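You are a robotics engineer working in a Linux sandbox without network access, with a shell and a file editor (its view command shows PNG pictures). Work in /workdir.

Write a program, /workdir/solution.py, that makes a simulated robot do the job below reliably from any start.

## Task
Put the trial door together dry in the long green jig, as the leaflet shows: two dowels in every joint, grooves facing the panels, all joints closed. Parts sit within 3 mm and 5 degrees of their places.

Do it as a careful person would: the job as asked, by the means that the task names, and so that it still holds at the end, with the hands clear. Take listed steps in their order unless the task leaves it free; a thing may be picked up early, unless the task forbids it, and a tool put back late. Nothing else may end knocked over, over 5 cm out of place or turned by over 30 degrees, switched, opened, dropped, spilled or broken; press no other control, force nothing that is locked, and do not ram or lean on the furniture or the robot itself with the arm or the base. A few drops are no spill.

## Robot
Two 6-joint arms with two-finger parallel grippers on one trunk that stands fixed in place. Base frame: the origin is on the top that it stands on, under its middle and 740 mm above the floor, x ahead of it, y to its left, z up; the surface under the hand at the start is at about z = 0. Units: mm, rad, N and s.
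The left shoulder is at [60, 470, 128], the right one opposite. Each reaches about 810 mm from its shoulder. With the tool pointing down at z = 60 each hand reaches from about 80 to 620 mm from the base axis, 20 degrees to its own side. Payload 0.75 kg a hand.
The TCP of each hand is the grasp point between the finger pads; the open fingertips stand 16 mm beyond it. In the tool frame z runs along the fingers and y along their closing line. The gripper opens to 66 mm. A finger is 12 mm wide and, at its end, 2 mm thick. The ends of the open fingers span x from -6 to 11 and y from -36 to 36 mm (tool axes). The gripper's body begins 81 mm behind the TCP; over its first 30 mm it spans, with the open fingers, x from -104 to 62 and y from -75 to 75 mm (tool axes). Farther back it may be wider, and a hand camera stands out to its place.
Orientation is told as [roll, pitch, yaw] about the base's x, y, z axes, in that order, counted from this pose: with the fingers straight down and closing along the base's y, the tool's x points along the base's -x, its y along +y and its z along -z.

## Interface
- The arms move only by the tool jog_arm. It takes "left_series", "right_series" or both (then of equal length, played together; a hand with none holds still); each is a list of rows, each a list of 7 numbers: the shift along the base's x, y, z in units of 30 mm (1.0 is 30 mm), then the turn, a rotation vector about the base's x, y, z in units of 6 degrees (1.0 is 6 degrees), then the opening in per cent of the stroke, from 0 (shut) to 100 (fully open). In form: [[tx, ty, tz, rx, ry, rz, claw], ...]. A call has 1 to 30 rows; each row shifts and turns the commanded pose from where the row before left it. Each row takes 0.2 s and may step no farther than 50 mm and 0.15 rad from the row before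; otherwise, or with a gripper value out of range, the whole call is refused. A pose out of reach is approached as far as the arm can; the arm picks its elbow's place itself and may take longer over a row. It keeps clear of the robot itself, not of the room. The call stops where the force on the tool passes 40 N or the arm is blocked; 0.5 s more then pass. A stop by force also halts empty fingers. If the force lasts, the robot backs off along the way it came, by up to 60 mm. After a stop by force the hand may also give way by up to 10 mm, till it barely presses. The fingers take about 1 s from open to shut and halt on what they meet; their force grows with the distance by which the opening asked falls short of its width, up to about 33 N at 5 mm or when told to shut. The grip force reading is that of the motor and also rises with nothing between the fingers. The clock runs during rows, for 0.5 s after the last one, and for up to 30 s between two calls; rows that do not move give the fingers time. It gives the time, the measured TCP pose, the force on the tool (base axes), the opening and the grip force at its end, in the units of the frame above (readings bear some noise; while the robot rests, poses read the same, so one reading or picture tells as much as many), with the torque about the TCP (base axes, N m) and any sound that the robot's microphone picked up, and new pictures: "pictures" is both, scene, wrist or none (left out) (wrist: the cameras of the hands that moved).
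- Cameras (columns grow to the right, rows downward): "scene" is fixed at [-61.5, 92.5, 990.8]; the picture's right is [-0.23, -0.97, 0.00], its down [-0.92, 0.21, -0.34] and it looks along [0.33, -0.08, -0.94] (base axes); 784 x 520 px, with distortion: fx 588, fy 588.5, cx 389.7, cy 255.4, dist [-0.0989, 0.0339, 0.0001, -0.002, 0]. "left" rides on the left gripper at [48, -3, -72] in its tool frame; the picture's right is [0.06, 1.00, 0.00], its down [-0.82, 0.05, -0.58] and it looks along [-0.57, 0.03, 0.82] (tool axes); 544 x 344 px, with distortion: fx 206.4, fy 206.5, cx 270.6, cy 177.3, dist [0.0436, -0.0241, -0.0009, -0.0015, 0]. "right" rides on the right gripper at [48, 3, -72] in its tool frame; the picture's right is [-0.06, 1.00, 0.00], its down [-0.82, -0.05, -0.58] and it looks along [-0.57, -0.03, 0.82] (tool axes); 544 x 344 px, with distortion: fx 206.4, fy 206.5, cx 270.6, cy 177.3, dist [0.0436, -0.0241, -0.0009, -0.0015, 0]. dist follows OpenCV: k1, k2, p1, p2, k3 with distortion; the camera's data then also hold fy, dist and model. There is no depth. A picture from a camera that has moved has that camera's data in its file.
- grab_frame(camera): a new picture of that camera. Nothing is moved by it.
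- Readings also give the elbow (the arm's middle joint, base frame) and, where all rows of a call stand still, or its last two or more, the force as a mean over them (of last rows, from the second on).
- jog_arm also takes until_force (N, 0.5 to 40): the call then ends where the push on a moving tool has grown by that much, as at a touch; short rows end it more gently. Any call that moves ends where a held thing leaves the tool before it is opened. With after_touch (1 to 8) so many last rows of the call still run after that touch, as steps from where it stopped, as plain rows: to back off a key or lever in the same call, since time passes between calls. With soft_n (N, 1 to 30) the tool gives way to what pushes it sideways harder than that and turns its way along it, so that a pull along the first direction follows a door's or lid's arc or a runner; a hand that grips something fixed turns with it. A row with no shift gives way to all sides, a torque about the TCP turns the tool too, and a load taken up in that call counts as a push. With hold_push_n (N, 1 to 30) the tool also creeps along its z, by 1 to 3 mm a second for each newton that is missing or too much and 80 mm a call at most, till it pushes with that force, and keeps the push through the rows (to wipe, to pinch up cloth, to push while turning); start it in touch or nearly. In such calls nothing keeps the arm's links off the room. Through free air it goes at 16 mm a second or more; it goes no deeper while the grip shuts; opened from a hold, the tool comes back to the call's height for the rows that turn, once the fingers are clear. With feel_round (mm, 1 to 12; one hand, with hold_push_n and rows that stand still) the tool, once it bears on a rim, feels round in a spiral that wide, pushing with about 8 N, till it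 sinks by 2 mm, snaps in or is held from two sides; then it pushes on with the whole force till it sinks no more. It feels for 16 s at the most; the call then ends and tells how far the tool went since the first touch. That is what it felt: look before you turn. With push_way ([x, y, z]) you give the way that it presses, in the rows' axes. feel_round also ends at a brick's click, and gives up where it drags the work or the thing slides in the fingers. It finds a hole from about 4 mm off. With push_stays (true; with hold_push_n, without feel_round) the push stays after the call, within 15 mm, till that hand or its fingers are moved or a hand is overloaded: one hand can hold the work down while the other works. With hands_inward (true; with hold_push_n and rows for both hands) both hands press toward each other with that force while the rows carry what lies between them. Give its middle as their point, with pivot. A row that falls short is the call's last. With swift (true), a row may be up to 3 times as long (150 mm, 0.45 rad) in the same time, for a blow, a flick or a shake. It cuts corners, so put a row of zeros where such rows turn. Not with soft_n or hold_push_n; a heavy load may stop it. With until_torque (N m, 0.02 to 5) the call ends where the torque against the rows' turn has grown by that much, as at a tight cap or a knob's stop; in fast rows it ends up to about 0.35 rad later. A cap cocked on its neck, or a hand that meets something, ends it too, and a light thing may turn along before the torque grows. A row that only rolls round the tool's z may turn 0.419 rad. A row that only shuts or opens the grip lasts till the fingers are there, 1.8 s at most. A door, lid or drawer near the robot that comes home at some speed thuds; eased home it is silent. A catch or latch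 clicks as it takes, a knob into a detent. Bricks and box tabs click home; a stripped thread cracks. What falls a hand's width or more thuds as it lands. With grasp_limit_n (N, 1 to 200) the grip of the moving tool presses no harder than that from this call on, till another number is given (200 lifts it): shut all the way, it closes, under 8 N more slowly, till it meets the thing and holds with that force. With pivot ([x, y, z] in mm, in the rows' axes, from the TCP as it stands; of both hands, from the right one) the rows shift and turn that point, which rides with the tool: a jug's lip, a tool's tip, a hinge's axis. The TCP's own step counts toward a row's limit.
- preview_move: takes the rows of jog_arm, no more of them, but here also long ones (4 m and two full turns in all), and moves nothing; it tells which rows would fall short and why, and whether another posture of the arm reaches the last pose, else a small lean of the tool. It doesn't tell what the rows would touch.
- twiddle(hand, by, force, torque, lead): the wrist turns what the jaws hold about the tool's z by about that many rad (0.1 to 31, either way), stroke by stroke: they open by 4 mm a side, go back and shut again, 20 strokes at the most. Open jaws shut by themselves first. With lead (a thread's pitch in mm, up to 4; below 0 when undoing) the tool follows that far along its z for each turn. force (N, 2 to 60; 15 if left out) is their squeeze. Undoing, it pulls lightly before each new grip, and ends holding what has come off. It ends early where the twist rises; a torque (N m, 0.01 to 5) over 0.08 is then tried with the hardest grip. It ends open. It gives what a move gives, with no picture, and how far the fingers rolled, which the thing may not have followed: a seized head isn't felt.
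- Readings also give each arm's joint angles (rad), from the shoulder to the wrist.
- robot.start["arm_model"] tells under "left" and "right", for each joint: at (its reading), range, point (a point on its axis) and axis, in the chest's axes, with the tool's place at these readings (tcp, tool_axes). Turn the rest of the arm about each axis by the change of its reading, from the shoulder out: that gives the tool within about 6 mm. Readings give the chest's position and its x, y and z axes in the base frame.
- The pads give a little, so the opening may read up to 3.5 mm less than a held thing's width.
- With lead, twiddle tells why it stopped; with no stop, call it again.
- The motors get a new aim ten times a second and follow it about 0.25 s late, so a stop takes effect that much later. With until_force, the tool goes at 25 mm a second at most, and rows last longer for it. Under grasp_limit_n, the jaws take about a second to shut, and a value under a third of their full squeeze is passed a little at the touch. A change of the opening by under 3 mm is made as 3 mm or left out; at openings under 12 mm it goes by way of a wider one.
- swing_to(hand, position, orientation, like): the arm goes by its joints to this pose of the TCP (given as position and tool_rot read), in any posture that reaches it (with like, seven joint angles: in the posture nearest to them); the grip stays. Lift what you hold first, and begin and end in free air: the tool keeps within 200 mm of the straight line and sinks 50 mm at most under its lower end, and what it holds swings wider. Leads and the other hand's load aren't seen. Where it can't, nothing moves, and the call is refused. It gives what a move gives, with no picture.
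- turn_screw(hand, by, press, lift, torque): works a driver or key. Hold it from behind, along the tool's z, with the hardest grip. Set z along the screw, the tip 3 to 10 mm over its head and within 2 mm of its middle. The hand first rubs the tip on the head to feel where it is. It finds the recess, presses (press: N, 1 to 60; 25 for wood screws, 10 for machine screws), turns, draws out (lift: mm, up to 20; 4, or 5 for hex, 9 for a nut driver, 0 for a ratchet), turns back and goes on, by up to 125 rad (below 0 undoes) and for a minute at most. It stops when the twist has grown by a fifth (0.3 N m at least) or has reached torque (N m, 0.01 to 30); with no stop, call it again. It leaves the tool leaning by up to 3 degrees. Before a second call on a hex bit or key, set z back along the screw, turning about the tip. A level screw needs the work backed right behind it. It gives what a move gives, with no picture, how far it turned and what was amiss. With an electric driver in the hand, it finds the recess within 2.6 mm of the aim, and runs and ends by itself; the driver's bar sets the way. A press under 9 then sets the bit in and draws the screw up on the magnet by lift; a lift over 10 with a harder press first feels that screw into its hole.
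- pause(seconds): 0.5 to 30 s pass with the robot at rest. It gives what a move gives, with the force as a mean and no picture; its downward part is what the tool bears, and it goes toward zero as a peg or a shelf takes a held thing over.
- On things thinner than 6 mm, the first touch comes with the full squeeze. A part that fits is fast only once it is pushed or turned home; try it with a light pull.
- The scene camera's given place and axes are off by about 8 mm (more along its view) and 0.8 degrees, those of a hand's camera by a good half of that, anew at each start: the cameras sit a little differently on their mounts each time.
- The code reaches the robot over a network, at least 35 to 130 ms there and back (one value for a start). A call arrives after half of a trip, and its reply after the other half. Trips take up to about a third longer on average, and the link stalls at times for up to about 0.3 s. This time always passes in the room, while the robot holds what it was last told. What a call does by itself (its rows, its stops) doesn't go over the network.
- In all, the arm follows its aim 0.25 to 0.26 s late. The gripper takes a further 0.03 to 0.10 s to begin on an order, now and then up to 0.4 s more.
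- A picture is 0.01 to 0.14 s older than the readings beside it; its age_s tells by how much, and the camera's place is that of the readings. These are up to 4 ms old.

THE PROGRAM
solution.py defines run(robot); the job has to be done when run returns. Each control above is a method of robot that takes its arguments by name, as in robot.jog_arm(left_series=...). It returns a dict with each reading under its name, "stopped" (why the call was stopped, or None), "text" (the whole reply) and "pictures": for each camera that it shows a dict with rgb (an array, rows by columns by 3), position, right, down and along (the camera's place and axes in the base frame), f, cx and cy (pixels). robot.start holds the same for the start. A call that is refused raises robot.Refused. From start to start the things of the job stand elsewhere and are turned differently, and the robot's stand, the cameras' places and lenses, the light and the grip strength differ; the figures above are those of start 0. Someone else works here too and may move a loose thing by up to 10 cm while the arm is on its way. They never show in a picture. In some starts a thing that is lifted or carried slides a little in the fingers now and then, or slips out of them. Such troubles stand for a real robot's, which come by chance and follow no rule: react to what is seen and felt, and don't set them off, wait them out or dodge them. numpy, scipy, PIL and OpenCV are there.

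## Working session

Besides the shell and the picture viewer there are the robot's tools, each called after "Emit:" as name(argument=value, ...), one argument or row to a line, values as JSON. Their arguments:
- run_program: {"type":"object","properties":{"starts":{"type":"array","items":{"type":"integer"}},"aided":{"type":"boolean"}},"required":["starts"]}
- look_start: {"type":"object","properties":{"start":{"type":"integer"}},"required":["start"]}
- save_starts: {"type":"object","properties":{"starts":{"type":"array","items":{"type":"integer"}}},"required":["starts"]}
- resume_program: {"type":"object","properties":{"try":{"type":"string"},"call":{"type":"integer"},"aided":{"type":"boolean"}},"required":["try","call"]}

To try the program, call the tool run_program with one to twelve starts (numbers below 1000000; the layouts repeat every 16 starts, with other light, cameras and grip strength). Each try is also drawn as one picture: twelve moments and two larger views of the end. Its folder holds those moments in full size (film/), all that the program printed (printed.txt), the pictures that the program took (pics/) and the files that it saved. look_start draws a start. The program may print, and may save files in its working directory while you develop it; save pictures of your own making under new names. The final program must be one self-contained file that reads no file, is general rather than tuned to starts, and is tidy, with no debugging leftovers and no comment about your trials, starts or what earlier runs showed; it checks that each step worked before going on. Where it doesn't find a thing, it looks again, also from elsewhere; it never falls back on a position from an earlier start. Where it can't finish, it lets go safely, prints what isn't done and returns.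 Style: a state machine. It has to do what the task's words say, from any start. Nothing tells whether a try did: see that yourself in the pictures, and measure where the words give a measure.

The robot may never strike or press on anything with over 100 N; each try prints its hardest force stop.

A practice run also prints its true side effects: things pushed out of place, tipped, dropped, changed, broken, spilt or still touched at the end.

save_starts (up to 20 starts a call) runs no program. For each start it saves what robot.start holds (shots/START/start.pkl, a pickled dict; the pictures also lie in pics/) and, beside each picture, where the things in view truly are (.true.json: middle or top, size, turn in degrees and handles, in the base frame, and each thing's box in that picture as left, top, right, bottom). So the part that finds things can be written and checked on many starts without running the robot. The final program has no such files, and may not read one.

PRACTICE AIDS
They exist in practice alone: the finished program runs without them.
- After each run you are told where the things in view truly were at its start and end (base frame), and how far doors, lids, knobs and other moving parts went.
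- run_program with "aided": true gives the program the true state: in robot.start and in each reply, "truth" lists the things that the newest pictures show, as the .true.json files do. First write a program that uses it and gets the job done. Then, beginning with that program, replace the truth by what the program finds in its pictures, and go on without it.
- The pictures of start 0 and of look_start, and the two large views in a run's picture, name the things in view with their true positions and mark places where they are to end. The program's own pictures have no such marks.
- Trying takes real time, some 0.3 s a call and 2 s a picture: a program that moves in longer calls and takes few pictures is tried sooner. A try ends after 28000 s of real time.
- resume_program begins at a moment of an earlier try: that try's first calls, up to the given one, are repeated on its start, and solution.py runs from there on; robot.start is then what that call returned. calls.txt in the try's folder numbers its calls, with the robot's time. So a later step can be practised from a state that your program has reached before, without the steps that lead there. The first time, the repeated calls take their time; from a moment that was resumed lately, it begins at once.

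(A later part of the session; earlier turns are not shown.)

```bash
cd /workdir && cat src/a_*.py src/b_*.py
```

```text
"""Dry assembly of the trial door: two rails, three uprights, two panels and twelve dowels.

The shapes of the parts are known; their places are found in pictures.  One Kalman filter holds
the poses of all things together with the errors of the arms' joints and of the cameras' mounts,
and every picture refines it by the edges that it shows.  A state machine works down the leaflet.
Units are mm and rad.  Poses are 4 x 4 matrices in the base frame.
"""
from itertools import product

import cv2
import numpy as np
from numpy.linalg import inv, norm
from scipy.sparse.csgraph import dijkstra
from scipy.spatial.distance import cdist
from scipy.spatial.transform import Rotation

# ---------------------------------------------------------------------------------- geometry

X, Y, Z = np.eye(3)
DEG = np.pi / 180


def rot(vector):
    return cv2.Rodrigues(np.asarray(vector, float))[0]


def rotvec(matrix):
    return Rotation.from_matrix(matrix[:3, :3]).as_rotvec()


def pose(position=(0, 0, 0), rotation=np.eye(3)):
    T = np.eye(4)
    T[:3, :3], T[:3, 3] = rotation, position
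    return T


def turn(vector, about=(0, 0, 0)):
    return pose(about - rot(vector) @ about, rot(vector))


def apply(T, points):
    return points @ T[:3, :3].T + T[:3, 3]


def adjoint(T):
    """Takes a small shift and turn from T's own axes into those that T is given in."""
    A = np.kron(np.eye(2), T[:3, :3])
    A[:3, 3:] = np.cross(T[:3, 3], T[:3, :3].T).T
    return A


def difference(goal, now):
    """The shift and the turn, in base axes, that lead from one pose to another."""
    return np.r_[goal[:3, 3] - now[:3, 3], rotvec(goal[:3, :3] @ now[:3, :3].T)]


def span(a, b):
    """How far apart two poses are, a turn being counted by the way that the wrist goes."""
    cosine = ((a[:3, :3] * b[:3, :3]).sum() - 1) / 2
    return max(norm(a[:3, 3] - b[:3, 3]), 220 * np.arccos(np.clip(cosine, -1, 1)))


def blend(start, end, share):
    d = difference(end, start) * share
    return pose(start[:3, 3] + d[:3], rot(d[3:]) @ start[:3, :3])


def unit(v):
    return v / (norm(v, axis=-1, keepdims=True) + 1e-12)


def raised(T, height):
    return pose(height * Z) @ T


HALF_TURN = turn(Z * np.pi)

# -------------------------------------------------------------------------------- kinematics

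SIDE = {"left": 1, "right": -1}
OTHER = {"left": "right", "right": "left"}
TOOL_DOWN = np.diag([-1.0, 1.0, -1.0])
UPPER_ARM, FOREARM, HAND = np.array([60.0, 0, 300]), 300.0, 199.7


def shoulder(hand):
    return np.array([60.0, 470 * SIDE[hand], 128])


def forward(hand, q):
    """The tool's pose, and for each of the six joints the twist of its axis (as columns)."""
    roll = -SIDE[hand] * Z
    links = (0 * Z, UPPER_ARM, FOREARM * Z, 0 * Z, 0 * Z, HAND * Z)
    point, R, points, axes = shoulder(hand), np.eye(3), [], []
    for axis, angle, link in zip((roll, Y, Y, roll, Y, roll), q, links):
        points.append(point)
        axes.append(R @ axis)
        R = R @ rot(axis * angle)
        point = point + R @ link
    return pose(point, R), np.c_[np.cross(points, axes), axes].T


def inverse(hand, T):
    """Joint angles for a tool pose, elbow up; the arm is stretched toward what it cannot reach."""
    sign, upper = -SIDE[hand], norm(UPPER_ARM)
    wrist = T[:3, 3] - HAND * T[:3, 2] - shoulder(hand)
    bend = np.arccos(np.clip((wrist @ wrist - upper**2 - FOREARM**2) / (2 * upper * FOREARM), -1, 1))
    waist = np.arctan2(wrist[1], wrist[0])
    lean = np.arctan2(norm(wrist[:2]), wrist[2])
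    lean -= np.arctan2(FOREARM * np.sin(bend), upper + FOREARM * np.cos(bend))
    crank = np.arctan2(UPPER_ARM[0], UPPER_ARM[2])
    R = (rot(Z * waist) @ rot(Y * (lean + bend))).T @ T[:3, :3]
    return np.array([sign * waist, lean - crank, bend + crank, sign * np.arctan2(R[1, 2], R[0, 2]),
                     np.arccos(np.clip(R[2, 2], -1, 1)), sign * np.arctan2(R[2, 1], -R[2, 0])])


def elbow(hand, q):
    return shoulder(hand) + rot(-SIDE[hand] * Z * q[0]) @ rot(Y * q[1]) @ UPPER_ARM


def comfortable(hand, q, spare=0.0):
    """Whether a posture has so many degrees of travel to spare, and its elbow stays over the bench."""
    low, high = np.array([(36, -120, 15, -165), (150, 120, 121, 165)])
    within = (q[2:] / DEG > low + spare) & (q[2:] / DEG < high - spare)
    return within.all() and (elbow(hand, q) - shoulder(hand))[1] * SIDE[hand] < 32


def read_pose(reply, hand):
    tilt = Rotation.from_euler("xyz", reply[hand + "_tool_rot"]).as_matrix()
    return pose(reply[hand + "_position"], tilt @ TOOL_DOWN)


def read_posture(reply, hand):
    """The joint readings, refined by the finer reading of the tool's pose."""
    q = np.delete(reply[hand + "_joint angles"], 2)
    tool, axes = forward(hand, q)
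    weight = np.repeat([1 / 150, 2.0], 3)
    J = adjoint(pose(-tool[:3, 3])) @ axes * weight[:, None]
    return q + np.linalg.solve(J.T @ J + np.eye(6), J.T @ (weight * difference(read_pose(reply, hand), tool)))


def pointing(heading, tilt=0.0):
    """The tool's axes when its camera looks toward a heading and the fingers are tilted that way too."""
    return rot(Z * heading * DEG) @ rot(-Y * tilt * DEG) @ TOOL_DOWN


# ------------------------------------------------------------------------------------ shapes
# A shape's origin is the middle of its underside: x is through the door, y along it and z up.

THICK, WIDE, GROOVE_DEEP = 12.0, 42.0, 5.0
RAIL_LONG, RAIL_HIGH, UPRIGHT_LONG = 346.0, 45.0, 180.0
PANEL_THICK, PANEL_WIDE, PANEL_HIGH = 5.0, 118.0, 188.0
DOWEL_THICK, DOWEL_LONG = 6.0, 36.0
JOINTS, HOLES = (152.0, 0.0, -152.0), (10.0, -10.0)
RAIL_BORE, UPRIGHT_BORE = 16.0, 20.0
JIG_FLOOR, JIG_TOP = 8.3, 35.4
RACK_TOP, RACK_FLOOR, RACK_PITCH = 19.4, 6.5, 28.0

BENCH, WOOD, GREEN, WHITE, GREY, SAGE, HOLE, BEECH, VAGUE = range(9)
COLOURS = np.array([(165, 125, 95), (195, 142, 80), (110, 150, 115), (240, 232, 222), (160, 152, 145),
                    (145, 170, 130), (40, 30, 20), (230, 190, 140), (0, 0, 0)], float)


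def box(paint, x, y, z):
    """Each extent is a pair of limits, or one number for a half width about zero."""
    return np.array([np.sort(e) if np.ndim(e) else (-e, e) for e in (x, y, z)], float).T, paint


def hole(y, z):
    return y, z - 0.05, z + 0.05, DOWEL_THICK / 2, HOLE


class Shape:
    """Boxes and upright cylinders (y, bottom, top, radius, paint), with points along their edges."""

    def __init__(self, paint, boxes=(), pegs=()):
        self.paint, self.boxes, self.pegs = paint, list(boxes), list(pegs)
        limits = [b for b, _ in boxes] + [box(0, r, (y - r, y + r), (a, b))[0] for y, a, b, r, _ in pegs]
        self.limits = np.array([np.min(limits, (0, 1)), np.max(limits, (0, 1))])
        self.size = self.limits[1] - self.limits[0]
        self.footprint = np.ptp([b for b, p in boxes if p == paint] or limits, (0, 1))[:2]
        self.corners = np.stack(np.meshgrid(*self.limits.T), -1).reshape(-1, 3)
        points, ways = [], []
        for (low, high), _ in boxes:
            for axis in range(3):
                count = int((high - low)[axis] / 1.5)
                for u, v in ((0, 0), (0, 1), (1, 0), (1, 1)):
                    share = np.c_[(np.arange(count) + 0.5) / max(count, 1), np.full((count, 2), (u, v))]
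                    points.append(low + np.roll(share, axis, 1) * (high - low))
                    ways.append(np.tile(np.eye(3)[axis], (count, 1)))
        ring = np.array([rot(Z * a) @ X for a in np.arange(24) * 15 * DEG])
        for y, _, top, radius, colour in pegs:
            if colour == HOLE:
                points.append(ring * radius + (0, y, top))
                ways.append(np.cross(Z, ring))
        self.points = np.vstack(points + [np.zeros((0, 3))])
        self.ways = np.vstack(ways + [np.zeros((0, 3))])

    def edges(self, eye):
        """Points on the edges and their directions; a dowel's outline depends on the eye's place."""
        points, ways = [self.points], [self.ways]
        for y, bottom, top, radius, colour in self.pegs:
            if colour == HOLE:
                continue
            toward = (eye - y * Y) * (1, 1, 0)
            half = np.arccos(min(radius / norm(toward), 1))
            heights = np.arange(bottom + 1, top - 0.5, 0.7)[:, None]
            for angle in (half, -half):
                points.append(y * Y + rot(Z * angle) @ unit(toward) * radius * 1.001 + heights * Z)
                ways.append(np.tile(Z, (len(heights), 1)))
            ring = np.array([rot(Z * a) @ unit(toward) for a in np.linspace(-1.2, 1.2, 9)])
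            for level, sign in ((top, -1), (top, 1), (bottom, 1)):
                points.append(sign * ring * radius + (0, y, level))
                ways.append(np.cross(Z, ring))
        return np.vstack(points), np.vstack(ways)

    def cast(self, eye, rays):
        """For each ray: how far along it the shape is hit, the paint there and the face's axis."""
        slope = 1 / np.where(np.abs(rays) < 1e-9, 1e-9, rays)
        depth, paint, face = np.full(len(rays), np.inf), np.zeros(len(rays), int), np.zeros(len(rays), int)

        def slabs(limits, rows):
            a, b = (limits[0] - eye) * slope[rows], (limits[1] - eye) * slope[rows]
            return np.minimum(a, b), np.maximum(a, b)

        def enter(near, far, colour):
            first = near.max(1)
            hit = (first < far.min(1)) & (first > 0) & (first < depth[rows])
            depth[rows[hit]], paint[rows[hit]], face[rows[hit]] = first[hit], colour, near.argmax(1)[hit]

        near, far = slabs(self.limits, slice(None))
        rows = np.flatnonzero(np.maximum(near.max(1), 0) < far.min(1))
        if len(rows):
            for limits, colour in self.boxes:
                enter(*slabs(limits, rows), colour)
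            for y, bottom, top, radius, colour in self.pegs:
                near, far = slabs(np.array([bottom * Z, top * Z]), rows)
                flat, off = rays[rows, :2], eye[:2] - (0, y)
                a, b = (flat**2).sum(1) + 1e-12, flat @ off
                root = np.sqrt(np.maximum(b * b - a * (off @ off - radius**2), 0))
                near[:, :2], far[:, :2] = ((-b - root) / a)[:, None], ((-b + root) / a)[:, None]
                enter(near, far, colour)
        return depth, paint, face


def rail_shape(groove_up):
    half, floor = RAIL_LONG / 2, RAIL_HIGH - GROOVE_DEEP
    cheeks = [box(WHITE, (3 * s, 6 * s), half, (0, RAIL_HIGH)) for s in (1, -1)]
    if not groove_up:
        return Shape(WHITE, cheeks + [box(WHITE, 3, half, (GROOVE_DEEP, RAIL_HIGH))])
    return Shape(WHITE, cheeks + [box(GREY, 3, half, (0, floor))],
                 [hole(y + dy, floor) for y in JOINTS for dy in HOLES])


def upright_shape(grooves):
    """A muntin has two grooves; a stile has one, on its +y side."""
    half = WIDE / 2
    core = (-half + GROOVE_DEEP * (grooves == 2), half - GROOVE_DEEP)
    cheeks = [box(WHITE, (3 * s, 6 * s), half, (0, UPRIGHT_LONG)) for s in (1, -1)]
    return Shape(WHITE, cheeks + [box(WHITE, 3, core, (0, UPRIGHT_LONG))],
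                 [hole(y, UPRIGHT_LONG) for y in HOLES])


JIG = Shape(GREEN, [box(GREEN, 20.2, 200.2, (JIG_FLOOR, JIG_TOP)), box(WOOD, 39.5, 200.2, (0, JIG_FLOOR))]
            + [box(VAGUE, x, y, (JIG_TOP, JIG_TOP + 0.1))
               for x, y in ((8.3, 175), (20, (174, 177.5)), (20, (-174, -177.5)))])
RACK = Shape(WOOD, [box(WOOD, 12, 175.5, (0, RACK_TOP))])
LOWER_RAIL, UPPER_RAIL = rail_shape(True), rail_shape(False)
STILE, MUNTIN = upright_shape(1), upright_shape(2)
ANY_UPRIGHT = Shape(WHITE, [box(WHITE, THICK / 2, WIDE / 2, (0, UPRIGHT_LONG))], STILE.pegs)
PANEL = Shape(SAGE, [box(SAGE, PANEL_THICK / 2, PANEL_WIDE / 2, (0, PANEL_HIGH))])
DOWEL = Shape(BEECH, pegs=[(0, 0.7, DOWEL_LONG - 0.7, DOWEL_THICK / 2, BEECH)])

# The outline of the finger on the +y side as its camera sees it, from the pad's plane, in tool axes.
FINGER = np.array([(15.5, 14.6, -20), (8.2, 0.7, 16), (8.2, 0, 16), (-2, 0, 16), (-13.2, 3.1, -20)])
FINGERTIP = np.array([3.0, 0, 16])


def finger_outline(sign, opening):
    return (FINGER + Y * opening / 2) * (1, sign, 1)


# Rows of balls (centre and radius) that cover a finger and the rest of the hand, in tool axes.
FINGER_BALLS = np.vstack([np.linspace(*row) for row in (
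    ((1, 1.5, 13.5, 3), (-12, 13, -45, 11), 10), ((5, 1.5, 13.5, 3), (14, 13, -45, 11), 10),
    ((1, 9, -25, 8), (1, 14, -70, 13), 4), ((-12, 14, -65, 13), (14, 14, -65, 13), 2))])
HAND_BALLS = np.vstack([np.linspace(*row) for row in (
    ((-10, -65, -92, 13), (-10, 65, -92, 13), 9), ((10, -65, -92, 13), (10, 65, -92, 13), 9),
    ((53, 0, -81, 15), (25, 0, -100, 12), 3), ((-30, 0, -125, 34), (-80, 0, -128, 34), 3),
    ((0, 0, -125, 38), (0, 0, -HAND, 38), 4))])


def arm_balls(hand, q, opening):
    """Balls in the base frame that cover an arm."""
    tool, middle = forward(hand, q)[0], elbow(hand, q)
    finger = FINGER_BALLS + (0, opening / 2, 0, 0)
    balls = np.vstack([finger, finger * (1, -1, 1, 1), HAND_BALLS])
    balls[:, :3] = apply(tool, balls[:, :3])
    return np.vstack([balls, np.linspace(balls[-1], (*middle, 42), 9),
                      np.linspace((*middle, 50), (*shoulder(hand), 60), 6)])
```

```bash
cd /workdir && cat src/c_*.py
```

```text
# ------------------------------------------------------------------------------------ vision

ALL_ROUND = unit(np.mgrid[-1:2, -1:2, -1:2].reshape(3, -1).T)


def tone(rgb):
    """Brightness and two colour contrasts, as logarithms: light and colour cast only shift them."""
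    mix = np.float32([[0.2, 1.5, 0], [0.2, -1.5, 1.5], [0.2, 0, -1.5]])
    return np.log(np.asarray(rgb, np.float32) + 12) @ mix


def sample(image, spots):
    """The image's values at a two-dimensional array of pixel places."""
    return cv2.remap(image, spots.astype(np.float32), None, cv2.INTER_LINEAR, borderMode=cv2.BORDER_REPLICATE)


def rise(change, steps):
    """The part of changes in tone that goes the expected way; where none is expected, any way counts."""
    return np.where(steps.any(-1), (change * steps).sum(-1), norm(change, axis=-1))


class Picture:
    """A camera's picture, with the arms' postures and openings at that time."""

    def __init__(self, camera, data, reply):
        self.rgb, self.hand = np.ascontiguousarray(data["rgb"]), camera if camera in SIDE else None
        self.q = {hand: read_posture(reply, hand) for hand in SIDE}
        self.opening = {hand: reply[hand + "_grip_width"] for hand in SIDE}
        self.focal = np.array([data["f"], data.get("fy", data["f"])])
        self.centre = np.array([data["cx"], data["cy"]])
        self.dist = np.array(data.get("dist", np.zeros(5)), float)
        axes = np.array([data["right"], data["down"], data["along"]]).T
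        self.told = pose(data["position"], Rotation.from_matrix(axes).as_matrix())
        self.sharp = cv2.GaussianBlur(self.rgb.astype(np.float32), (0, 0), 0.6)
        self.tones = {blur: tone(cv2.GaussianBlur(self.sharp, (0, 0), blur)) for blur in (1, 2)}
        self.free = None

    def cover(self, image, hulls):
        """Fills in the outlines of convex sets of points that are given in the camera's axes."""
        for hull in hulls:
            points = hull[hull[:, 2] > 10]
            if len(points):
                cv2.fillConvexPoly(image, cv2.convexHull(np.int32(np.round(self.pixels(points)))), 1)
        return image

    def shows(self, spots):
        u, v = np.moveaxis(np.round(spots).astype(int), -1, 0)
        return self.free[np.clip(v, 0, self.free.shape[0] - 1), np.clip(u, 0, self.free.shape[1] - 1)]

    def pixels(self, points):
        """Where points that are given in the camera's axes appear."""
        x, y = np.moveaxis(points[..., :2] / np.maximum(points[..., 2:], 1e-3), -1, 0)
        k1, k2, p1, p2, k3 = self.dist
        r2 = np.minimum(x * x + y * y, 2.9)
        scale = 1 + r2 * (k1 + r2 * (k2 + r2 * k3)) + 2 * np.clip(p1 * y + p2 * x, -0.05, 0.05)
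        return np.stack([x * scale + p2 * r2, y * scale + p1 * r2], -1) * self.focal + self.centre

    def rays(self, spots):
        matrix = np.diag([*self.focal, 1.0])
        matrix[:2, 2] = self.centre
        flat = cv2.undistortPointsIter(spots.reshape(-1, 1, 2), matrix, self.dist, None, None, (3, 25, 1e-3))
        return np.c_[flat[:, 0], np.ones(len(flat))]

    def contrast(self, spots, normals, steps, blur):
        """How well edges at these places (one row for each guess) show the expected steps in tone."""
        reach = normals * (blur + 0.5)
        change = sample(self.tones[blur], spots + reach) - sample(self.tones[blur], spots - reach)
        return np.where(self.shows(spots), np.tanh(rise(change, steps) / 0.25), 0.15).mean(-1)

    def find_edges(self, spots, normals, steps, reach):
        """For each spot: how far along its normal the expected edge lies, and whether there is one."""
        offsets = np.arange(-np.ceil(reach) - 1.5, np.ceil(reach) + 1.6, 0.5)
        line = spots[:, None] + normals[:, None] * offsets[:, None]
        along = normals[:, None, ::-1] * (1, -1)
        profile = sum(sample(self.sharp, line + along * k) for k in (-0.8, 0, 0.8)) / 3
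        tones = tone(profile)
        step = rise(tones[:, 5:-1] - tones[:, 1:-5], steps[:, None])
        slope = norm(profile[:, 3:-1] - profile[:, 1:-3], axis=2)
        before, here, after = slope[:, :-2], slope[:, 1:-1], slope[:, 2:]
        peak = (here >= before) & (here > after) & (here > 5) & (step > 0.04)
        score = peak * np.minimum(step, 0.25) * np.exp(-0.5 * (offsets[3:-3] / reach) ** 2)
        best = np.arange(len(spots)), score.argmax(1)
        fine = (before - after)[best] / np.minimum((before - 2 * here + after)[best], -1e-6)
        return offsets[3:-3][best[1]] + 0.25 * np.clip(fine, -1, 1), score[best] > 0


class Unknown:
    """Six numbers of the filter's state: a pose, corrected in its own axes, or six joint errors."""

    def __init__(self, value, first):
        self.value, self.rows = value, slice(first, first + 6)

    def corrected(self, change):
        d = change[self.rows]
        return self.value + d if self.value.ndim == 1 else self.value @ pose(d[:3], rot(d[3:]))


class Body:
    """A thing of the job.  Its place is given in the axes of its bearer: a hand, a body or None for the bench."""

    def __init__(self, shape, place, bearer):
        self.shape, self.place, self.bearer = shape, place, bearer
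        self.veiled = 0.0  # a holder may hide it up to this height


class World:
    """What is known of the things, of the arms' errors and of the cameras' mounts."""

    OFFSET = np.array([1.2, 1.2, 1.2, 3, 3, 3]) * DEG
    DRIFT = np.array([0.06, 0.06, 0.06, 0.1, 0.1, 0.1]) * DEG
    JITTER = np.array([0.035, 0.035, 0.04, 0.06, 0.06, 0.06]) * DEG

    def __init__(self, scene, mounts, postures):
        self.unknowns, self.cov, self.bodies = [], np.zeros((0, 0)), []
        self.random = np.random.default_rng(0)
        self.q = dict(postures)
        self.scene = self.unknown(scene, [8, 8, 14] + [DEG] * 3)
        self.mount = {h: self.unknown(mounts[h], [4, 4, 6] + [0.3 * DEG] * 3) for h in SIDE}
        self.errors = {h: [self.unknown(np.zeros(6), spread) for spread in (self.OFFSET, self.DRIFT, self.JITTER)]
                       for h in SIDE}

    def unknown(self, value, spread):
        self.unknowns.append(Unknown(value, len(self.cov)))
        self.cov = np.pad(self.cov, (0, 6))
        self.cov[-6:, -6:] = np.diag(np.square(spread))
        return self.unknowns[-1]

    def add(self, shape, place, spread, bearer=None):
        self.bodies.append(Body(shape, self.unknown(place, spread), bearer))
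        return self.bodies[-1]

    def state(self):
        return {u: u.value for u in self.unknowns}, self.cov.copy(), dict(self.q), list(self.bodies)

    def restore(self, state):
        values, cov, q, bodies = state
        self.unknowns, self.cov, self.q, self.bodies = list(values), cov.copy(), dict(q), list(bodies)
        for unknown, value in values.items():
            unknown.value = value

    def fade(self, unknown, keep, added):
        self.cov[unknown.rows] *= np.reshape(keep, (-1, 1))
        self.cov[:, unknown.rows] *= keep
        self.cov[unknown.rows, unknown.rows] += added

    def moved(self, hand, q):
        """Takes a new posture of an arm; its small errors change with the way it has gone."""
        if np.array_equal(q, self.q[hand]):
            return
        _, drift, jitter = self.errors[hand]
        change = np.abs(q - self.q[hand])
        for error, spread, keep in ((drift, self.DRIFT, np.exp(-norm(change) / 0.5 - change / 0.05)),
                                    (jitter, self.JITTER, np.exp(-change / 0.001))):
            error.value = error.value * keep
            self.fade(error, keep, np.diag(spread**2 * (1 - keep**2)))
        self.q[hand] = q

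    def loosen(self, body, spread, about=(0, 0, 0), keep=1.0):
        """Allows that a body has shifted and turned, in its own axes, about a point of it."""
        A = adjoint(pose(about))
        self.fade(body.place, keep, A @ np.diag(np.square(spread)) @ A.T)

    def put(self, body, bearer, place, spread, about=(0, 0, 0)):
        """Hands a body over to a new bearer, in whose axes the place is given."""
        body.bearer, body.place.value, body.veiled = bearer, place, 0.0
        self.loosen(body, spread, about, keep=0.0)

    def turn_about(self, body):
        """Gives a body the axes of its twin that is turned half round."""
        body.place.value = body.place.value @ HALF_TURN
        self.fade(body.place, np.array([-1.0, -1, 1, -1, -1, 1]), 0.0)

    def joint_error(self, hand):
        return sum(error.value for error in self.errors[hand])

    def tool(self, hand):
        return forward(hand, self.q[hand] + self.joint_error(hand))[0]

    def place(self, body):
        """The pose of a body or of any other bearer in the base frame."""
        if isinstance(body, Body):
            return self.place(body.bearer) @ body.place.value
        return self.tool(body) if body else np.eye(4)

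    def chain(self, bearer, unknown):
        """A pose in the base frame, and its twist for a change of each number of the state."""
        T, A = np.eye(4), np.zeros((6, len(self.cov)))
        if isinstance(bearer, Body):
            T, A = self.chain(bearer.bearer, bearer.place)
        elif bearer:
            T, axes = forward(bearer, self.q[bearer] + self.joint_error(bearer))
            for error in self.errors[bearer]:
                A[:, error.rows] = axes
        T = T @ unknown.value
        A[:, unknown.rows] = adjoint(T)
        return T, A

    def camera(self, picture):
        for hand in SIDE:
            self.moved(hand, picture.q[hand])
        return self.chain(picture.hand, self.mount.get(picture.hand, self.scene))

    def mask(self, picture):
        """Marks the pixels that the robot does not cover."""
        robot, view = np.zeros(picture.rgb.shape[:2], np.uint8), inv(self.camera(picture)[0])
        for hand, opening in picture.opening.items():
            if hand != picture.hand:
                balls = arm_balls(hand, self.q[hand] + self.joint_error(hand), opening)[:, None]
                picture.cover(robot, apply(view, balls[..., :3]) + balls[..., 3:] * ALL_ROUND)
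                continue
            for sign in (1, -1):
                line = picture.pixels(apply(inv(self.mount[hand].value), finger_outline(sign, opening)))
                base, low = line[0] - (0, 6), line[-1] + 3 * (line[-1] - line[-2])
                outline = [base + (sign * 600, 0), base, *line, low, low + (sign * 600, 0)]
                cv2.fillPoly(robot, [np.int32(np.round(outline))], 1)
        robot[[0, -1]] = robot[:, [0, -1]] = 1
        picture.free = cv2.dilate(robot, cv2.getStructuringElement(cv2.MORPH_ELLIPSE, (7, 7))) == 0
        return picture

    def view(self, picture, body):
        """A body's pose in the camera's axes, and its twist in its own axes for each number of the state."""
        (camera, by_camera), (place, by_place) = self.camera(picture), self.chain(body.bearer, body.place)
        return inv(camera) @ place, adjoint(inv(place)) @ (by_place - by_camera)

    def cast(self, eye, rays):
        """Depth, paint and expected tone of what the rays hit."""
        depth = np.where(rays[:, 2] < -1e-3, (eye[2] + 5) / np.maximum(-rays[:, 2], 1e-3), 1e6)
        paint, light = np.full(len(rays), BENCH), np.ones(len(rays))
        for body in self.bodies:
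            T = self.place(body)
            far, colour, face = body.shape.cast(apply(inv(T), eye), rays @ T[:3, :3])
            hit = far < depth
            depth[hit], paint[hit], light[hit] = far[hit], colour[hit], 0.55 + 0.45 * np.abs(T[2, face[hit]])
        return depth, paint, tone(COLOURS[paint] * light[:, None])

    def outline(self, picture, body):
        """The points on a body's edges that should show well, with their normals and steps in tone."""
        camera, view = self.camera(picture)[0], self.view(picture, body)[0]
        points, ways = body.shape.edges(inv(view)[:3, 3])
        seen = apply(view, points)
        spots = picture.pixels(seen)
        along = picture.pixels(apply(view, points + 0.2 * ways)) - spots
        normals = unit(along)[:, ::-1] * (1, -1)
        rows = np.flatnonzero((seen[:, 2] > 20) & (norm(seen[:, :2], axis=1) < 1.5 * seen[:, 2])
                              & picture.shows(spots))
        rows = rows[self.cast(camera[:3, 3], seen[rows] @ camera[:3, :3].T)[0] > 1 - 0.3 / seen[rows, 2]]
        cells = np.c_[np.round(spots[rows] / (1.5 if body.shape is DOWEL else 2.5)), np.round(ways[rows])]
        rows = rows[np.unique(cells, axis=0, return_index=True)[1]]
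        if not len(rows):
            return points[rows], normals[rows], np.zeros((0, 3))
        beside = spots[rows] + normals[rows] * np.array([-2.2, -0.3, 0.3, 2.2])[:, None, None]
        depth, paint, tones = self.cast(camera[:3, 3], picture.rays(beside) @ camera[:3, :3].T)
        tones, paint = tones.reshape(4, -1, 3), paint.reshape(4, -1)
        before, size, after = norm(np.diff(tones, axis=0), axis=2)
        good = (size > 0.12) & (np.maximum(before, after) < 0.6 * size) & (paint != VAGUE).all(0)
        good &= apply(camera, seen[rows])[:, 2] > body.veiled + 3
        return points[rows[good]], normals[rows[good]], unit(tones[2] - tones[1])[good] * (body.shape is not DOWEL)

    @staticmethod
    def flow(picture, view, points):
        """Where a body's points appear, and how that changes with a twist of the body."""
        spots = picture.pixels(apply(view, points))
        moved = np.stack([points + 0.01 * e for e in np.eye(3)] + [points + np.cross(1e-4 * e, points)
                                                                   for e in np.eye(3)])
        change = (picture.pixels(apply(view, moved)) - spots) / np.repeat([0.01, 1e-4], 3)[:, None, None]
        return spots, np.moveaxis(change, 0, -1)

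    def search(self, picture, spots, flow, normals, steps, cov):
        """The twist, among those that the filter allows, that lays the outline best on the picture."""
        rows = self.random.permutation(len(spots))[:400]
        spots, flow, normals, steps = spots[rows], flow[rows], normals[rows], steps[rows]
        root = np.linalg.cholesky(cov + 1e-14 * np.eye(6))
        flow = np.float32(flow @ root).reshape(-1, 6).T
        guesses = self.random.normal(size=(2500, 6)) * self.random.uniform(0.2, 1.5, (2500, 1))
        for blur in (2, 2, 2, 1, 1, 1):
            moved = np.float32(spots) + (np.float32(guesses) @ flow).reshape(len(guesses), -1, 2)
            score = picture.contrast(moved, np.float32(normals), steps, blur) - 0.004 * (guesses**2).sum(1)
            best = guesses[np.argsort(-score)[:20]]
            scatter = self.random.normal(size=(300, 20)) @ (best - best.mean(0)) / 8
            guesses = np.vstack([best, best[self.random.integers(0, 6, 300)] + scatter])
        return root @ best[0]

    def observe(self, picture, body, need=0.5):
        """Fits a body to a picture.  Tells the share of its outline that was found, and the outline's size.

        The filter takes the fit only if that share is as large as needed.
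        """
        view, A = self.view(picture, body)
        start = [Unknown(u.value, u.rows.start) for u in self.unknowns]
        gain, shift = self.cov @ A.T, np.zeros(6)
        cov = A @ gain
        points, normals, steps = self.outline(picture, body)
        if len(points) < 8:
            return 0.0, 0
        slack = adjoint(pose(points.mean(0))) * np.repeat([0.1, 0.001], 3)
        cov += slack @ slack.T
        spots, flow = self.flow(picture, view, points)
        doubt = np.sqrt(np.percentile(np.einsum("nik,kl,nil->n", flow, cov, flow), 80))

        def settle(twist):
            change = gain @ np.linalg.solve(cov, twist)
            for unknown, was in zip(self.unknowns, start):
                unknown.value = was.corrected(change)

        if doubt > 1.3:
            shift = self.search(picture, spots, flow, normals, steps, cov)
        for reach in (3, 2, 1.5):
            if doubt > 1.3 and reach != 2:
                settle(shift)
                points, normals, steps = self.outline(picture, body)
                if len(points) < 8:
                    settle(0 * shift)
                    return 0.0, 0
            spots, flow = self.flow(picture, view @ pose(shift[:3], rot(shift[3:])), points)
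            offset, found = picture.find_edges(spots, normals, steps, reach)
            J = np.einsum("ni,nik->nk", normals, flow)
            target = offset + J @ shift
            for _ in range(6):
                weight = found / (1 + ((target - J @ shift) / (0.3 * reach)) ** 2) / 0.8**2
                information = J.T @ (J * weight[:, None])
                shift = np.linalg.solve(information + inv(cov), J.T @ (weight * target))
        share = np.mean(found & (np.abs(target - J @ shift) < 0.8))
        settle(shift * (share >= need))
        if share >= need:
            self.cov -= gain @ np.linalg.solve(np.eye(6) + information @ cov, information) @ gain.T
            self.cov = (self.cov + self.cov.T) / 2
        return share, len(points)

    def see_fingers(self, picture):
        """Finds how a camera sits on its hand from the outline of the open fingers."""
        mount, share = self.mount[picture.hand], np.linspace(0.15, 0.85, 12)[:, None]
        points, ways, signs = [], [], []
        for sign in (1, -1):
            back, ridge, front, rear, low = finger_outline(sign, picture.opening[picture.hand])
            for a, b in (((back + ridge) / 2, ridge), (front, rear), (rear, (rear + low) / 2)):
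                points.append(a + share * (b - a))
                ways.append(np.tile(sign * unit(b - a), (len(share), 1)))
        points, ways = np.vstack(points), np.vstack(ways)
        view, A = inv(mount.value), -adjoint(mount.value)
        gain = self.cov[:, mount.rows] @ A.T
        cov = A @ gain[mount.rows] + np.diag(np.repeat([0.1, 0.002], 3) ** 2)
        spots, flow = self.flow(picture, view, points)
        normals = unit(picture.pixels(apply(view, points + ways)) - spots)[:, ::-1] * (-1, 1)
        steps = np.tile(np.float32([1, 0, 0]), (len(points), 1))
        picture.free = np.ones(picture.rgb.shape[:2], bool)
        shift = self.search(picture, spots, flow, normals, steps, cov)
        for reach in (3, 2, 1.5):
            spots, flow = self.flow(picture, view @ pose(shift[:3], rot(shift[3:])), points)
            offset, found = picture.find_edges(spots, normals, steps, reach)
            J = np.einsum("ni,nik->nk", normals, flow)
            target = offset + J @ shift
            for _ in range(6):
                weight = found / (1 + ((target - J @ shift) / (0.3 * reach)) ** 2) / 0.8**2
                information = J.T @ (J * weight[:, None])
                shift = np.linalg.solve(information + inv(cov), J.T @ (weight * target))
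        share = np.mean(found & (np.abs(target - J @ shift) < 0.8))
        if share >= 0.6:
            change = gain @ np.linalg.solve(cov, shift)
            for unknown in self.unknowns:
                unknown.value = unknown.corrected(change)
            self.cov -= gain @ np.linalg.solve(np.eye(6) + information @ cov, information) @ gain.T
        return share
```

```bash
cd /workdir && cat src/d_*.py src/e_*.py
```

```text
# ---------------------------------------------------------------------------- finding things

CELL = 3.0
BENCH_GRID = np.stack(np.meshgrid(np.arange(30, 660, CELL), np.arange(-500, 500, CELL), 0, indexing="ij"), -1)[:, :, 0]
UNSURE = (4, 4, 3, 0.01, 0.01, 0.04)


def paint_map(world, picture, paint):
    """How much each pixel has the colour of a paint, judged against the colour of the bench."""
    spots = picture.pixels(apply(inv(world.camera(picture)[0]), BENCH_GRID[:150:5, ::5]))
    shown = picture.shows(spots)
    if shown.sum() < 20:
        return None
    colour = (picture.tones[1] - np.median(sample(picture.tones[1], spots)[shown], 0))[..., 1:]
    wanted = (tone(COLOURS[paint]) - tone(COLOURS[BENCH]))[1:]
    strength = np.clip(colour @ wanted / (wanted @ wanted) * 2.5 - 0.4, 0, 1)
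    return np.float32(strength * np.clip((unit(colour) @ unit(wanted) - 0.86) / 0.08, 0, 1))


def footprints(world, pictures, paint, size, heights, count):
    """The likeliest places on the bench for a block of this paint and size that fills these heights."""
    total, views = np.zeros((2,) + BENCH_GRID.shape[:2], np.float32)
    for picture in pictures:
        view, painted = inv(world.camera(picture)[0]), paint_map(world, picture, paint)
        if painted is None:
            continue
        known = picture.cover(0 * painted, [apply(view @ world.place(b), b.shape.corners) for b in world.bodies])
        for height in heights:
            spots = picture.pixels(apply(view, BENCH_GRID + height * Z))
            shown = picture.shows(spots) * (1 - sample(known, spots))
            total += shown * np.log(0.1 + sample(painted, spots))
            views += shown
    filled = np.exp((total + 0.3 * np.log(0.3)) / (views + 0.3))
    reach = int((norm(size) / 2 + 18) / CELL)
    around = np.moveaxis(np.mgrid[-reach:reach + 1, -reach:reach + 1], 0, -1) * CELL
    best, angles = np.zeros((2,) + filled.shape)
    for angle in np.arange(0, np.pi, 2 * CELL / max(size)):
        outside = (np.abs(around @ rot(Z * angle)[:2, :2]) - np.divide(size, 2)).max(-1)
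        inner, ring = np.clip(0.5 - outside / CELL, 0, 1), (outside > 3) & (outside < 15)
        score = cv2.filter2D(filled, -1, np.float32(inner / inner.sum() - ring / ring.sum()))
        angles[score > best] = angle
        best = np.maximum(best, score)
    places = []
    while len(places) < count and best.max() > 0.08:
        cell = np.unravel_index(best.argmax(), best.shape)
        places.append(pose(BENCH_GRID[cell], rot(Z * angles[cell])))
        best[(np.abs(apply(inv(places[-1]), BENCH_GRID)[..., :2]) < np.divide(size, 2) + 15).all(-1)] = 0
    return places


def find_standing(world, pictures, shape, count, foot=0.0, veiled=0.0, spread=UNSURE):
    """Adds up to so many things of a shape to the world, those that the pictures bear out best."""
    def fit(place):
        body = world.add(shape, place @ pose(foot * Z), spread)
        body.veiled = veiled
        shares, counts = np.array([world.observe(picture, body) for picture in pictures]).T
        return body, (2 * shares - 1) @ counts

    heights, before, scores = np.linspace(max(veiled, 0.4 * shape.size[2]), foot + shape.size[2] - 3, 3), world.state(), []
    places = footprints(world, pictures, shape.paint, shape.footprint, heights, count + 3)
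    for place in places:
        scores.append(fit(place)[1])
        world.restore(before)
    log('find', shape.size, [(p[:2, 3], int(x)) for p, x in zip(places, scores)])
    return [fit(places[i])[0] for i in np.argsort(scores)[::-1][:count] if scores[i] > 8]


def shade(world, pictures, body, points, beside):
    """How bright points of a body are against others beside them, in the near view where they are darkest."""
    ratios = [1.0]
    for picture in pictures:
        seen = apply(world.view(picture, body)[0], np.array([*points, *beside], float))
        spots = picture.pixels(seen)
        if picture.hand and picture.shows(spots).all() and 20 < seen[:, 2].max() < 330:
            light = sample(picture.sharp, spots[None])[0].mean(1) + 5
            ratios.append(light[:len(points)].mean() / light[len(points):].mean())
    return min(ratios)

# ------------------------------------------------------------------------------------ motion

class Trouble(Exception):
    """A step did not go as it should."""


# What stands fixed round the station, as poses and half sizes: the camera's post, the wall on the left,
# and the leaflet as far forward as it ever leans.
FIXTURES = [(pose((0, 0, 400)), (25, 25, 400)), (pose((300, 700, 400)), (900, 90, 900)),
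            (pose((465, 40, 0), rot(Y * 31 * DEG)) @ pose((50, 0, 150)), (50, 290, 150))]


class Space:
    """The room that an arm and its load have among the things and beside the other arm."""

    def __init__(self, rig, hand, floor=36.0, ignore=(), other_poses=(), opening=None):
        world, other = rig.world, OTHER[hand]
        self.hand, self.floor, self.opening = hand, floor, opening or max(rig.width(hand), rig.arms[hand].opening)
        boxes = FIXTURES + [(world.place(b) @ pose(b.shape.limits.mean(0)), b.shape.size / 2)
                            for b in world.bodies if b.bearer != hand and b not in ignore]
        self.frames, self.halves = inv([T for T, _ in boxes]), np.array([half for _, half in boxes])
        self.other = np.vstack([arm_balls(other, inverse(other, T), rig.width(other))
                                for T in other_poses or [world.tool(other)]])
        self.load = np.zeros((0, 4))
        for body in world.bodies:
            if body.bearer == hand:
                radius, (low, high) = body.shape.size[0] / 2, body.shape.limits
                grid = [np.linspace(a + radius, b - radius, 1 + int((b - a) / 18)) for a, b in zip(low, high)]
                centres = apply(body.place.value, np.stack(np.meshgrid(*grid), -1).reshape(-1, 3))
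                self.load = np.c_[centres, np.full(len(centres), radius)]

    def room(self, T, spare=0.0):
        """The least gap round the arm at a pose of the tool; far below zero if the pose is out of reach."""
        q = inverse(self.hand, T)
        if not comfortable(self.hand, q, spare):
            return -100.0
        balls = np.vstack([arm_balls(self.hand, q, self.opening), np.c_[apply(T, self.load[:, :3]), self.load[:, 3]]])
        centres, radii = balls[:, :3], balls[:, 3]
        local = centres @ self.frames[:, :3, :3].transpose(0, 2, 1) + self.frames[:, None, :3, 3]
        things = norm(np.maximum(np.abs(local) - self.halves[:, None], 0), axis=2).min(0)
        arm = (cdist(centres, self.other[:, :3]) - self.other[:, 3]).min(1) - 10
        return (np.min([things, arm, centres[:, 2] - self.floor], 0) - radii).min()

    def route(self, start, goal, margin=18.0):
        """Waypoints of a short way that keeps a margin, which may shrink toward the way's ends."""
        random, ends = np.random.default_rng(0), [(T, self.room(T)) for T in (start, goal)]

        def free(T):
            return self.room(T) >= min([margin] + [room - 2 + 0.1 * span(T, end) if room > -100 else
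                                                   -100 if span(T, end) < 50 else 5 for end, room in ends])

        def passable(a, b):
            count = int(span(a, b) / 12) + 2
            return all(free(blend(a, b, share)) for share in random.permutation(count - 1) / count + 1 / count)

        nodes, tested, postures = [start, goal], {}, np.array([inverse(self.hand, T) for T in (start, goal)])
        for draws in (0, 40, 80, 160):
            for share in np.clip(random.uniform(-0.3, 1.3, draws), 0, 1):
                aside = random.normal((-40, 20 * SIDE[self.hand], 70), 70) * (random.random(3) < (0.6, 0.6, 0.9))
                via = pose(aside) @ forward(self.hand, (1 - share, share) @ postures)[0]
                nodes += [via] * bool(free(via))
            lengths = np.array([[span(a, b) + 30 for b in nodes] for a in nodes])
            for _ in range(150):
                for (a, b), good in tested.items():
                    lengths[a, b] = lengths[b, a] = lengths[a, b] * good
                before, way = dijkstra(lengths, indices=0, return_predecessors=True)[1], [1]
                while before[way[0]] >= 0:
                    way.insert(0, before[way[0]])
                if way[0] != 0:
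                    break
                for edge in zip(way, way[1:]):
                    tested[edge] = tested.get(edge) or passable(nodes[edge[0]], nodes[edge[1]])
                    if not tested[edge]:
                        break
                else:
                    return [nodes[i] for i in way[1:]]
        raise Trouble("there is no free way")


class Arm:
    """The commanded state of an arm, and the dead band that friction gives each of its joints."""

    GIVE = DEG / np.array([3e3, 4e3, 8e3, 1.2e3, 1.5e3, 1e3])  # of each joint, for a torque of 1 N mm

    def __init__(self, hand, reply):
        self.hand, self.aim, self.opening = hand, read_pose(reply, hand), 66.0
        self.aim_known = False
        self.strain = np.zeros(6)  # the part of the joints' command that makes the tool push
        self.lead_up = np.array([0.14, 0.3, 0.1, 0.16, 0.25, 0.16]) * DEG
        self.lead_down = np.array([-0.14, -1.7, -0.9, -0.16, -0.25, -0.16]) * DEG

    def restart(self, aim, known):
        self.aim, self.aim_known, self.strain = aim, known, np.zeros(6)

    def lead(self, ways):
        """By how much the command has to lead joints that move in these directions."""
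        return np.where(ways > 0, self.lead_up, self.lead_down)

    def learn(self, q, travel):
        miss = np.clip(inverse(self.hand, self.aim) - q - self.lead(travel), -0.6 * DEG, 0.6 * DEG)
        miss *= np.abs(travel) > 0.25 * DEG
        self.lead_up += miss * np.where(travel > 0, 0.25, 0.1)
        self.lead_down += miss * np.where(travel > 0, 0.1, 0.25)

    def rows(self, aims):
        rows = []
        for aim in aims:
            step = difference(aim, self.aim) / np.repeat([30, 6 * DEG], 3)
            rows.append([*map(float, step), float(np.clip(self.opening / 0.66, 0, 100))])
            self.aim = aim
        return rows


class Rig:
    """The robot, moved in true poses: its errors, as far as the world knows them, are allowed for."""

    def __init__(self, robot):
        self.robot, self.reply = robot, robot.start
        self.arms = {h: Arm(h, self.reply) for h in SIDE}
        told = {name: Picture(name, data, self.reply).told for name, data in self.reply["pictures"].items()}
        self.world = World(told["scene"], {h: inv(read_pose(self.reply, h)) @ told[h] for h in SIDE},
                           {h: read_posture(self.reply, h) for h in SIDE})

    def take(self, reply):
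        self.reply = reply
        for hand in SIDE:
            self.world.moved(hand, read_posture(reply, hand))

    def width(self, hand):
        return self.reply[hand + "_grip_width"]

    def force(self, hand):
        return np.array(self.reply.get(hand + "_mean force", self.reply[hand + "_ft_force"]))

    def picture(self, camera):
        data = self.robot.grab_frame(camera=camera)["pictures"][camera]
        return self.world.mask(Picture(camera, data, self.reply))

    def play(self, aims, **options):
        """Sends commanded poses, one for each row.  Tells whether the call was cut short."""
        count = max(map(len, aims.values()))
        for first in range(0, count, 30):
            series = {h + "_series": self.arms[h].rows((a + a[-1:] * count)[first:min(first + 30, count)])
                      for h, a in aims.items()}
            self.take(self.robot.jog_arm(**series, **options))
            if self.reply["stopped"] or "out of reach" in self.reply["text"]:
                for hand in aims:
                    self.arms[hand].restart(read_pose(self.reply, hand), known=False)
                return True
        return False

    def swing(self, hand, goal):
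        """Goes to a pose in free air by the joints, which leaves the commanded pose exactly known."""
        aim = forward(hand, inverse(hand, goal) - self.world.joint_error(hand))[0]
        angles = Rotation.from_matrix(aim[:3, :3] @ TOOL_DOWN).as_euler("xyz")
        like = np.insert(inverse(hand, aim), 2, 0)
        self.take(self.robot.swing_to(hand=hand, position=aim[:3, 3].tolist(), orientation=angles.tolist(),
                                      like=like.tolist()))
        self.arms[hand].restart(aim, known=True)

    def plan(self, hand, waypoints, step, push):
        """Commanded poses for straight lines through true poses, and each joint's last stretch of travel."""
        arm, here, error = self.arms[hand], self.world.tool(hand), self.world.joint_error(hand)
        q, command = self.world.q[hand].copy(), inverse(hand, arm.aim) - arm.strain
        commands, travel = [], np.zeros(6)
        for goal in waypoints:
            count = int(span(goal, here) / step) + 1
            for share in np.arange(1, count + 1) / count:
                change = inverse(hand, blend(here, goal, share)) - error - q
                moves = np.abs(change) > np.where(change * travel > 0, 0.0, 0.04 * DEG)
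                travel = np.where(moves, change + travel * (change * travel > 0), travel)
                q += change * moves
                command = np.where(moves, q + arm.lead(change), command)
                commands.append(command)
            here = goal
        strain = arm.GIVE * (forward(hand, q + error)[1].T @ np.r_[push, np.cross(apply(here, FINGERTIP), push)])
        commands += commands[-1:] * int(np.abs(strain - arm.strain).max() / DEG)
        commands = commands + np.linspace(arm.strain, strain, len(commands) + 1)[1:]
        arm.strain = strain
        return [forward(hand, command)[0] for command in commands], travel

    def move(self, paths, step=24.0, push=None):
        """Moves one hand or both.  With a push (N, base axes) the tool is in touch and presses that way."""
        plans = {hand: self.plan(hand, path, step, 0 * Z if push is None else push) for hand, path in paths.items()}
        if self.play({hand: aims + aims[-1:] for hand, (aims, _) in plans.items()}):
            raise Trouble("a move was cut short")
        for hand, (_, travel) in plans.items():
            if push is None:
                self.arms[hand].learn(self.world.q[hand], travel)

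    def travel(self, hand, goal):
        """Goes to a pose by a way that is clear of everything known."""
        if not self.arms[hand].aim_known:
            self.swing(hand, self.world.tool(hand))
        self.go(hand, *Space(self, hand).route(self.world.tool(hand), goal))

    def go(self, hand, *waypoints, **options):
        self.move({hand: waypoints}, **options)

    def jaws(self, hand, opening, **options):
        self.arms[hand].opening = opening
        self.play({hand: [self.arms[hand].aim] * 3}, **options)
```

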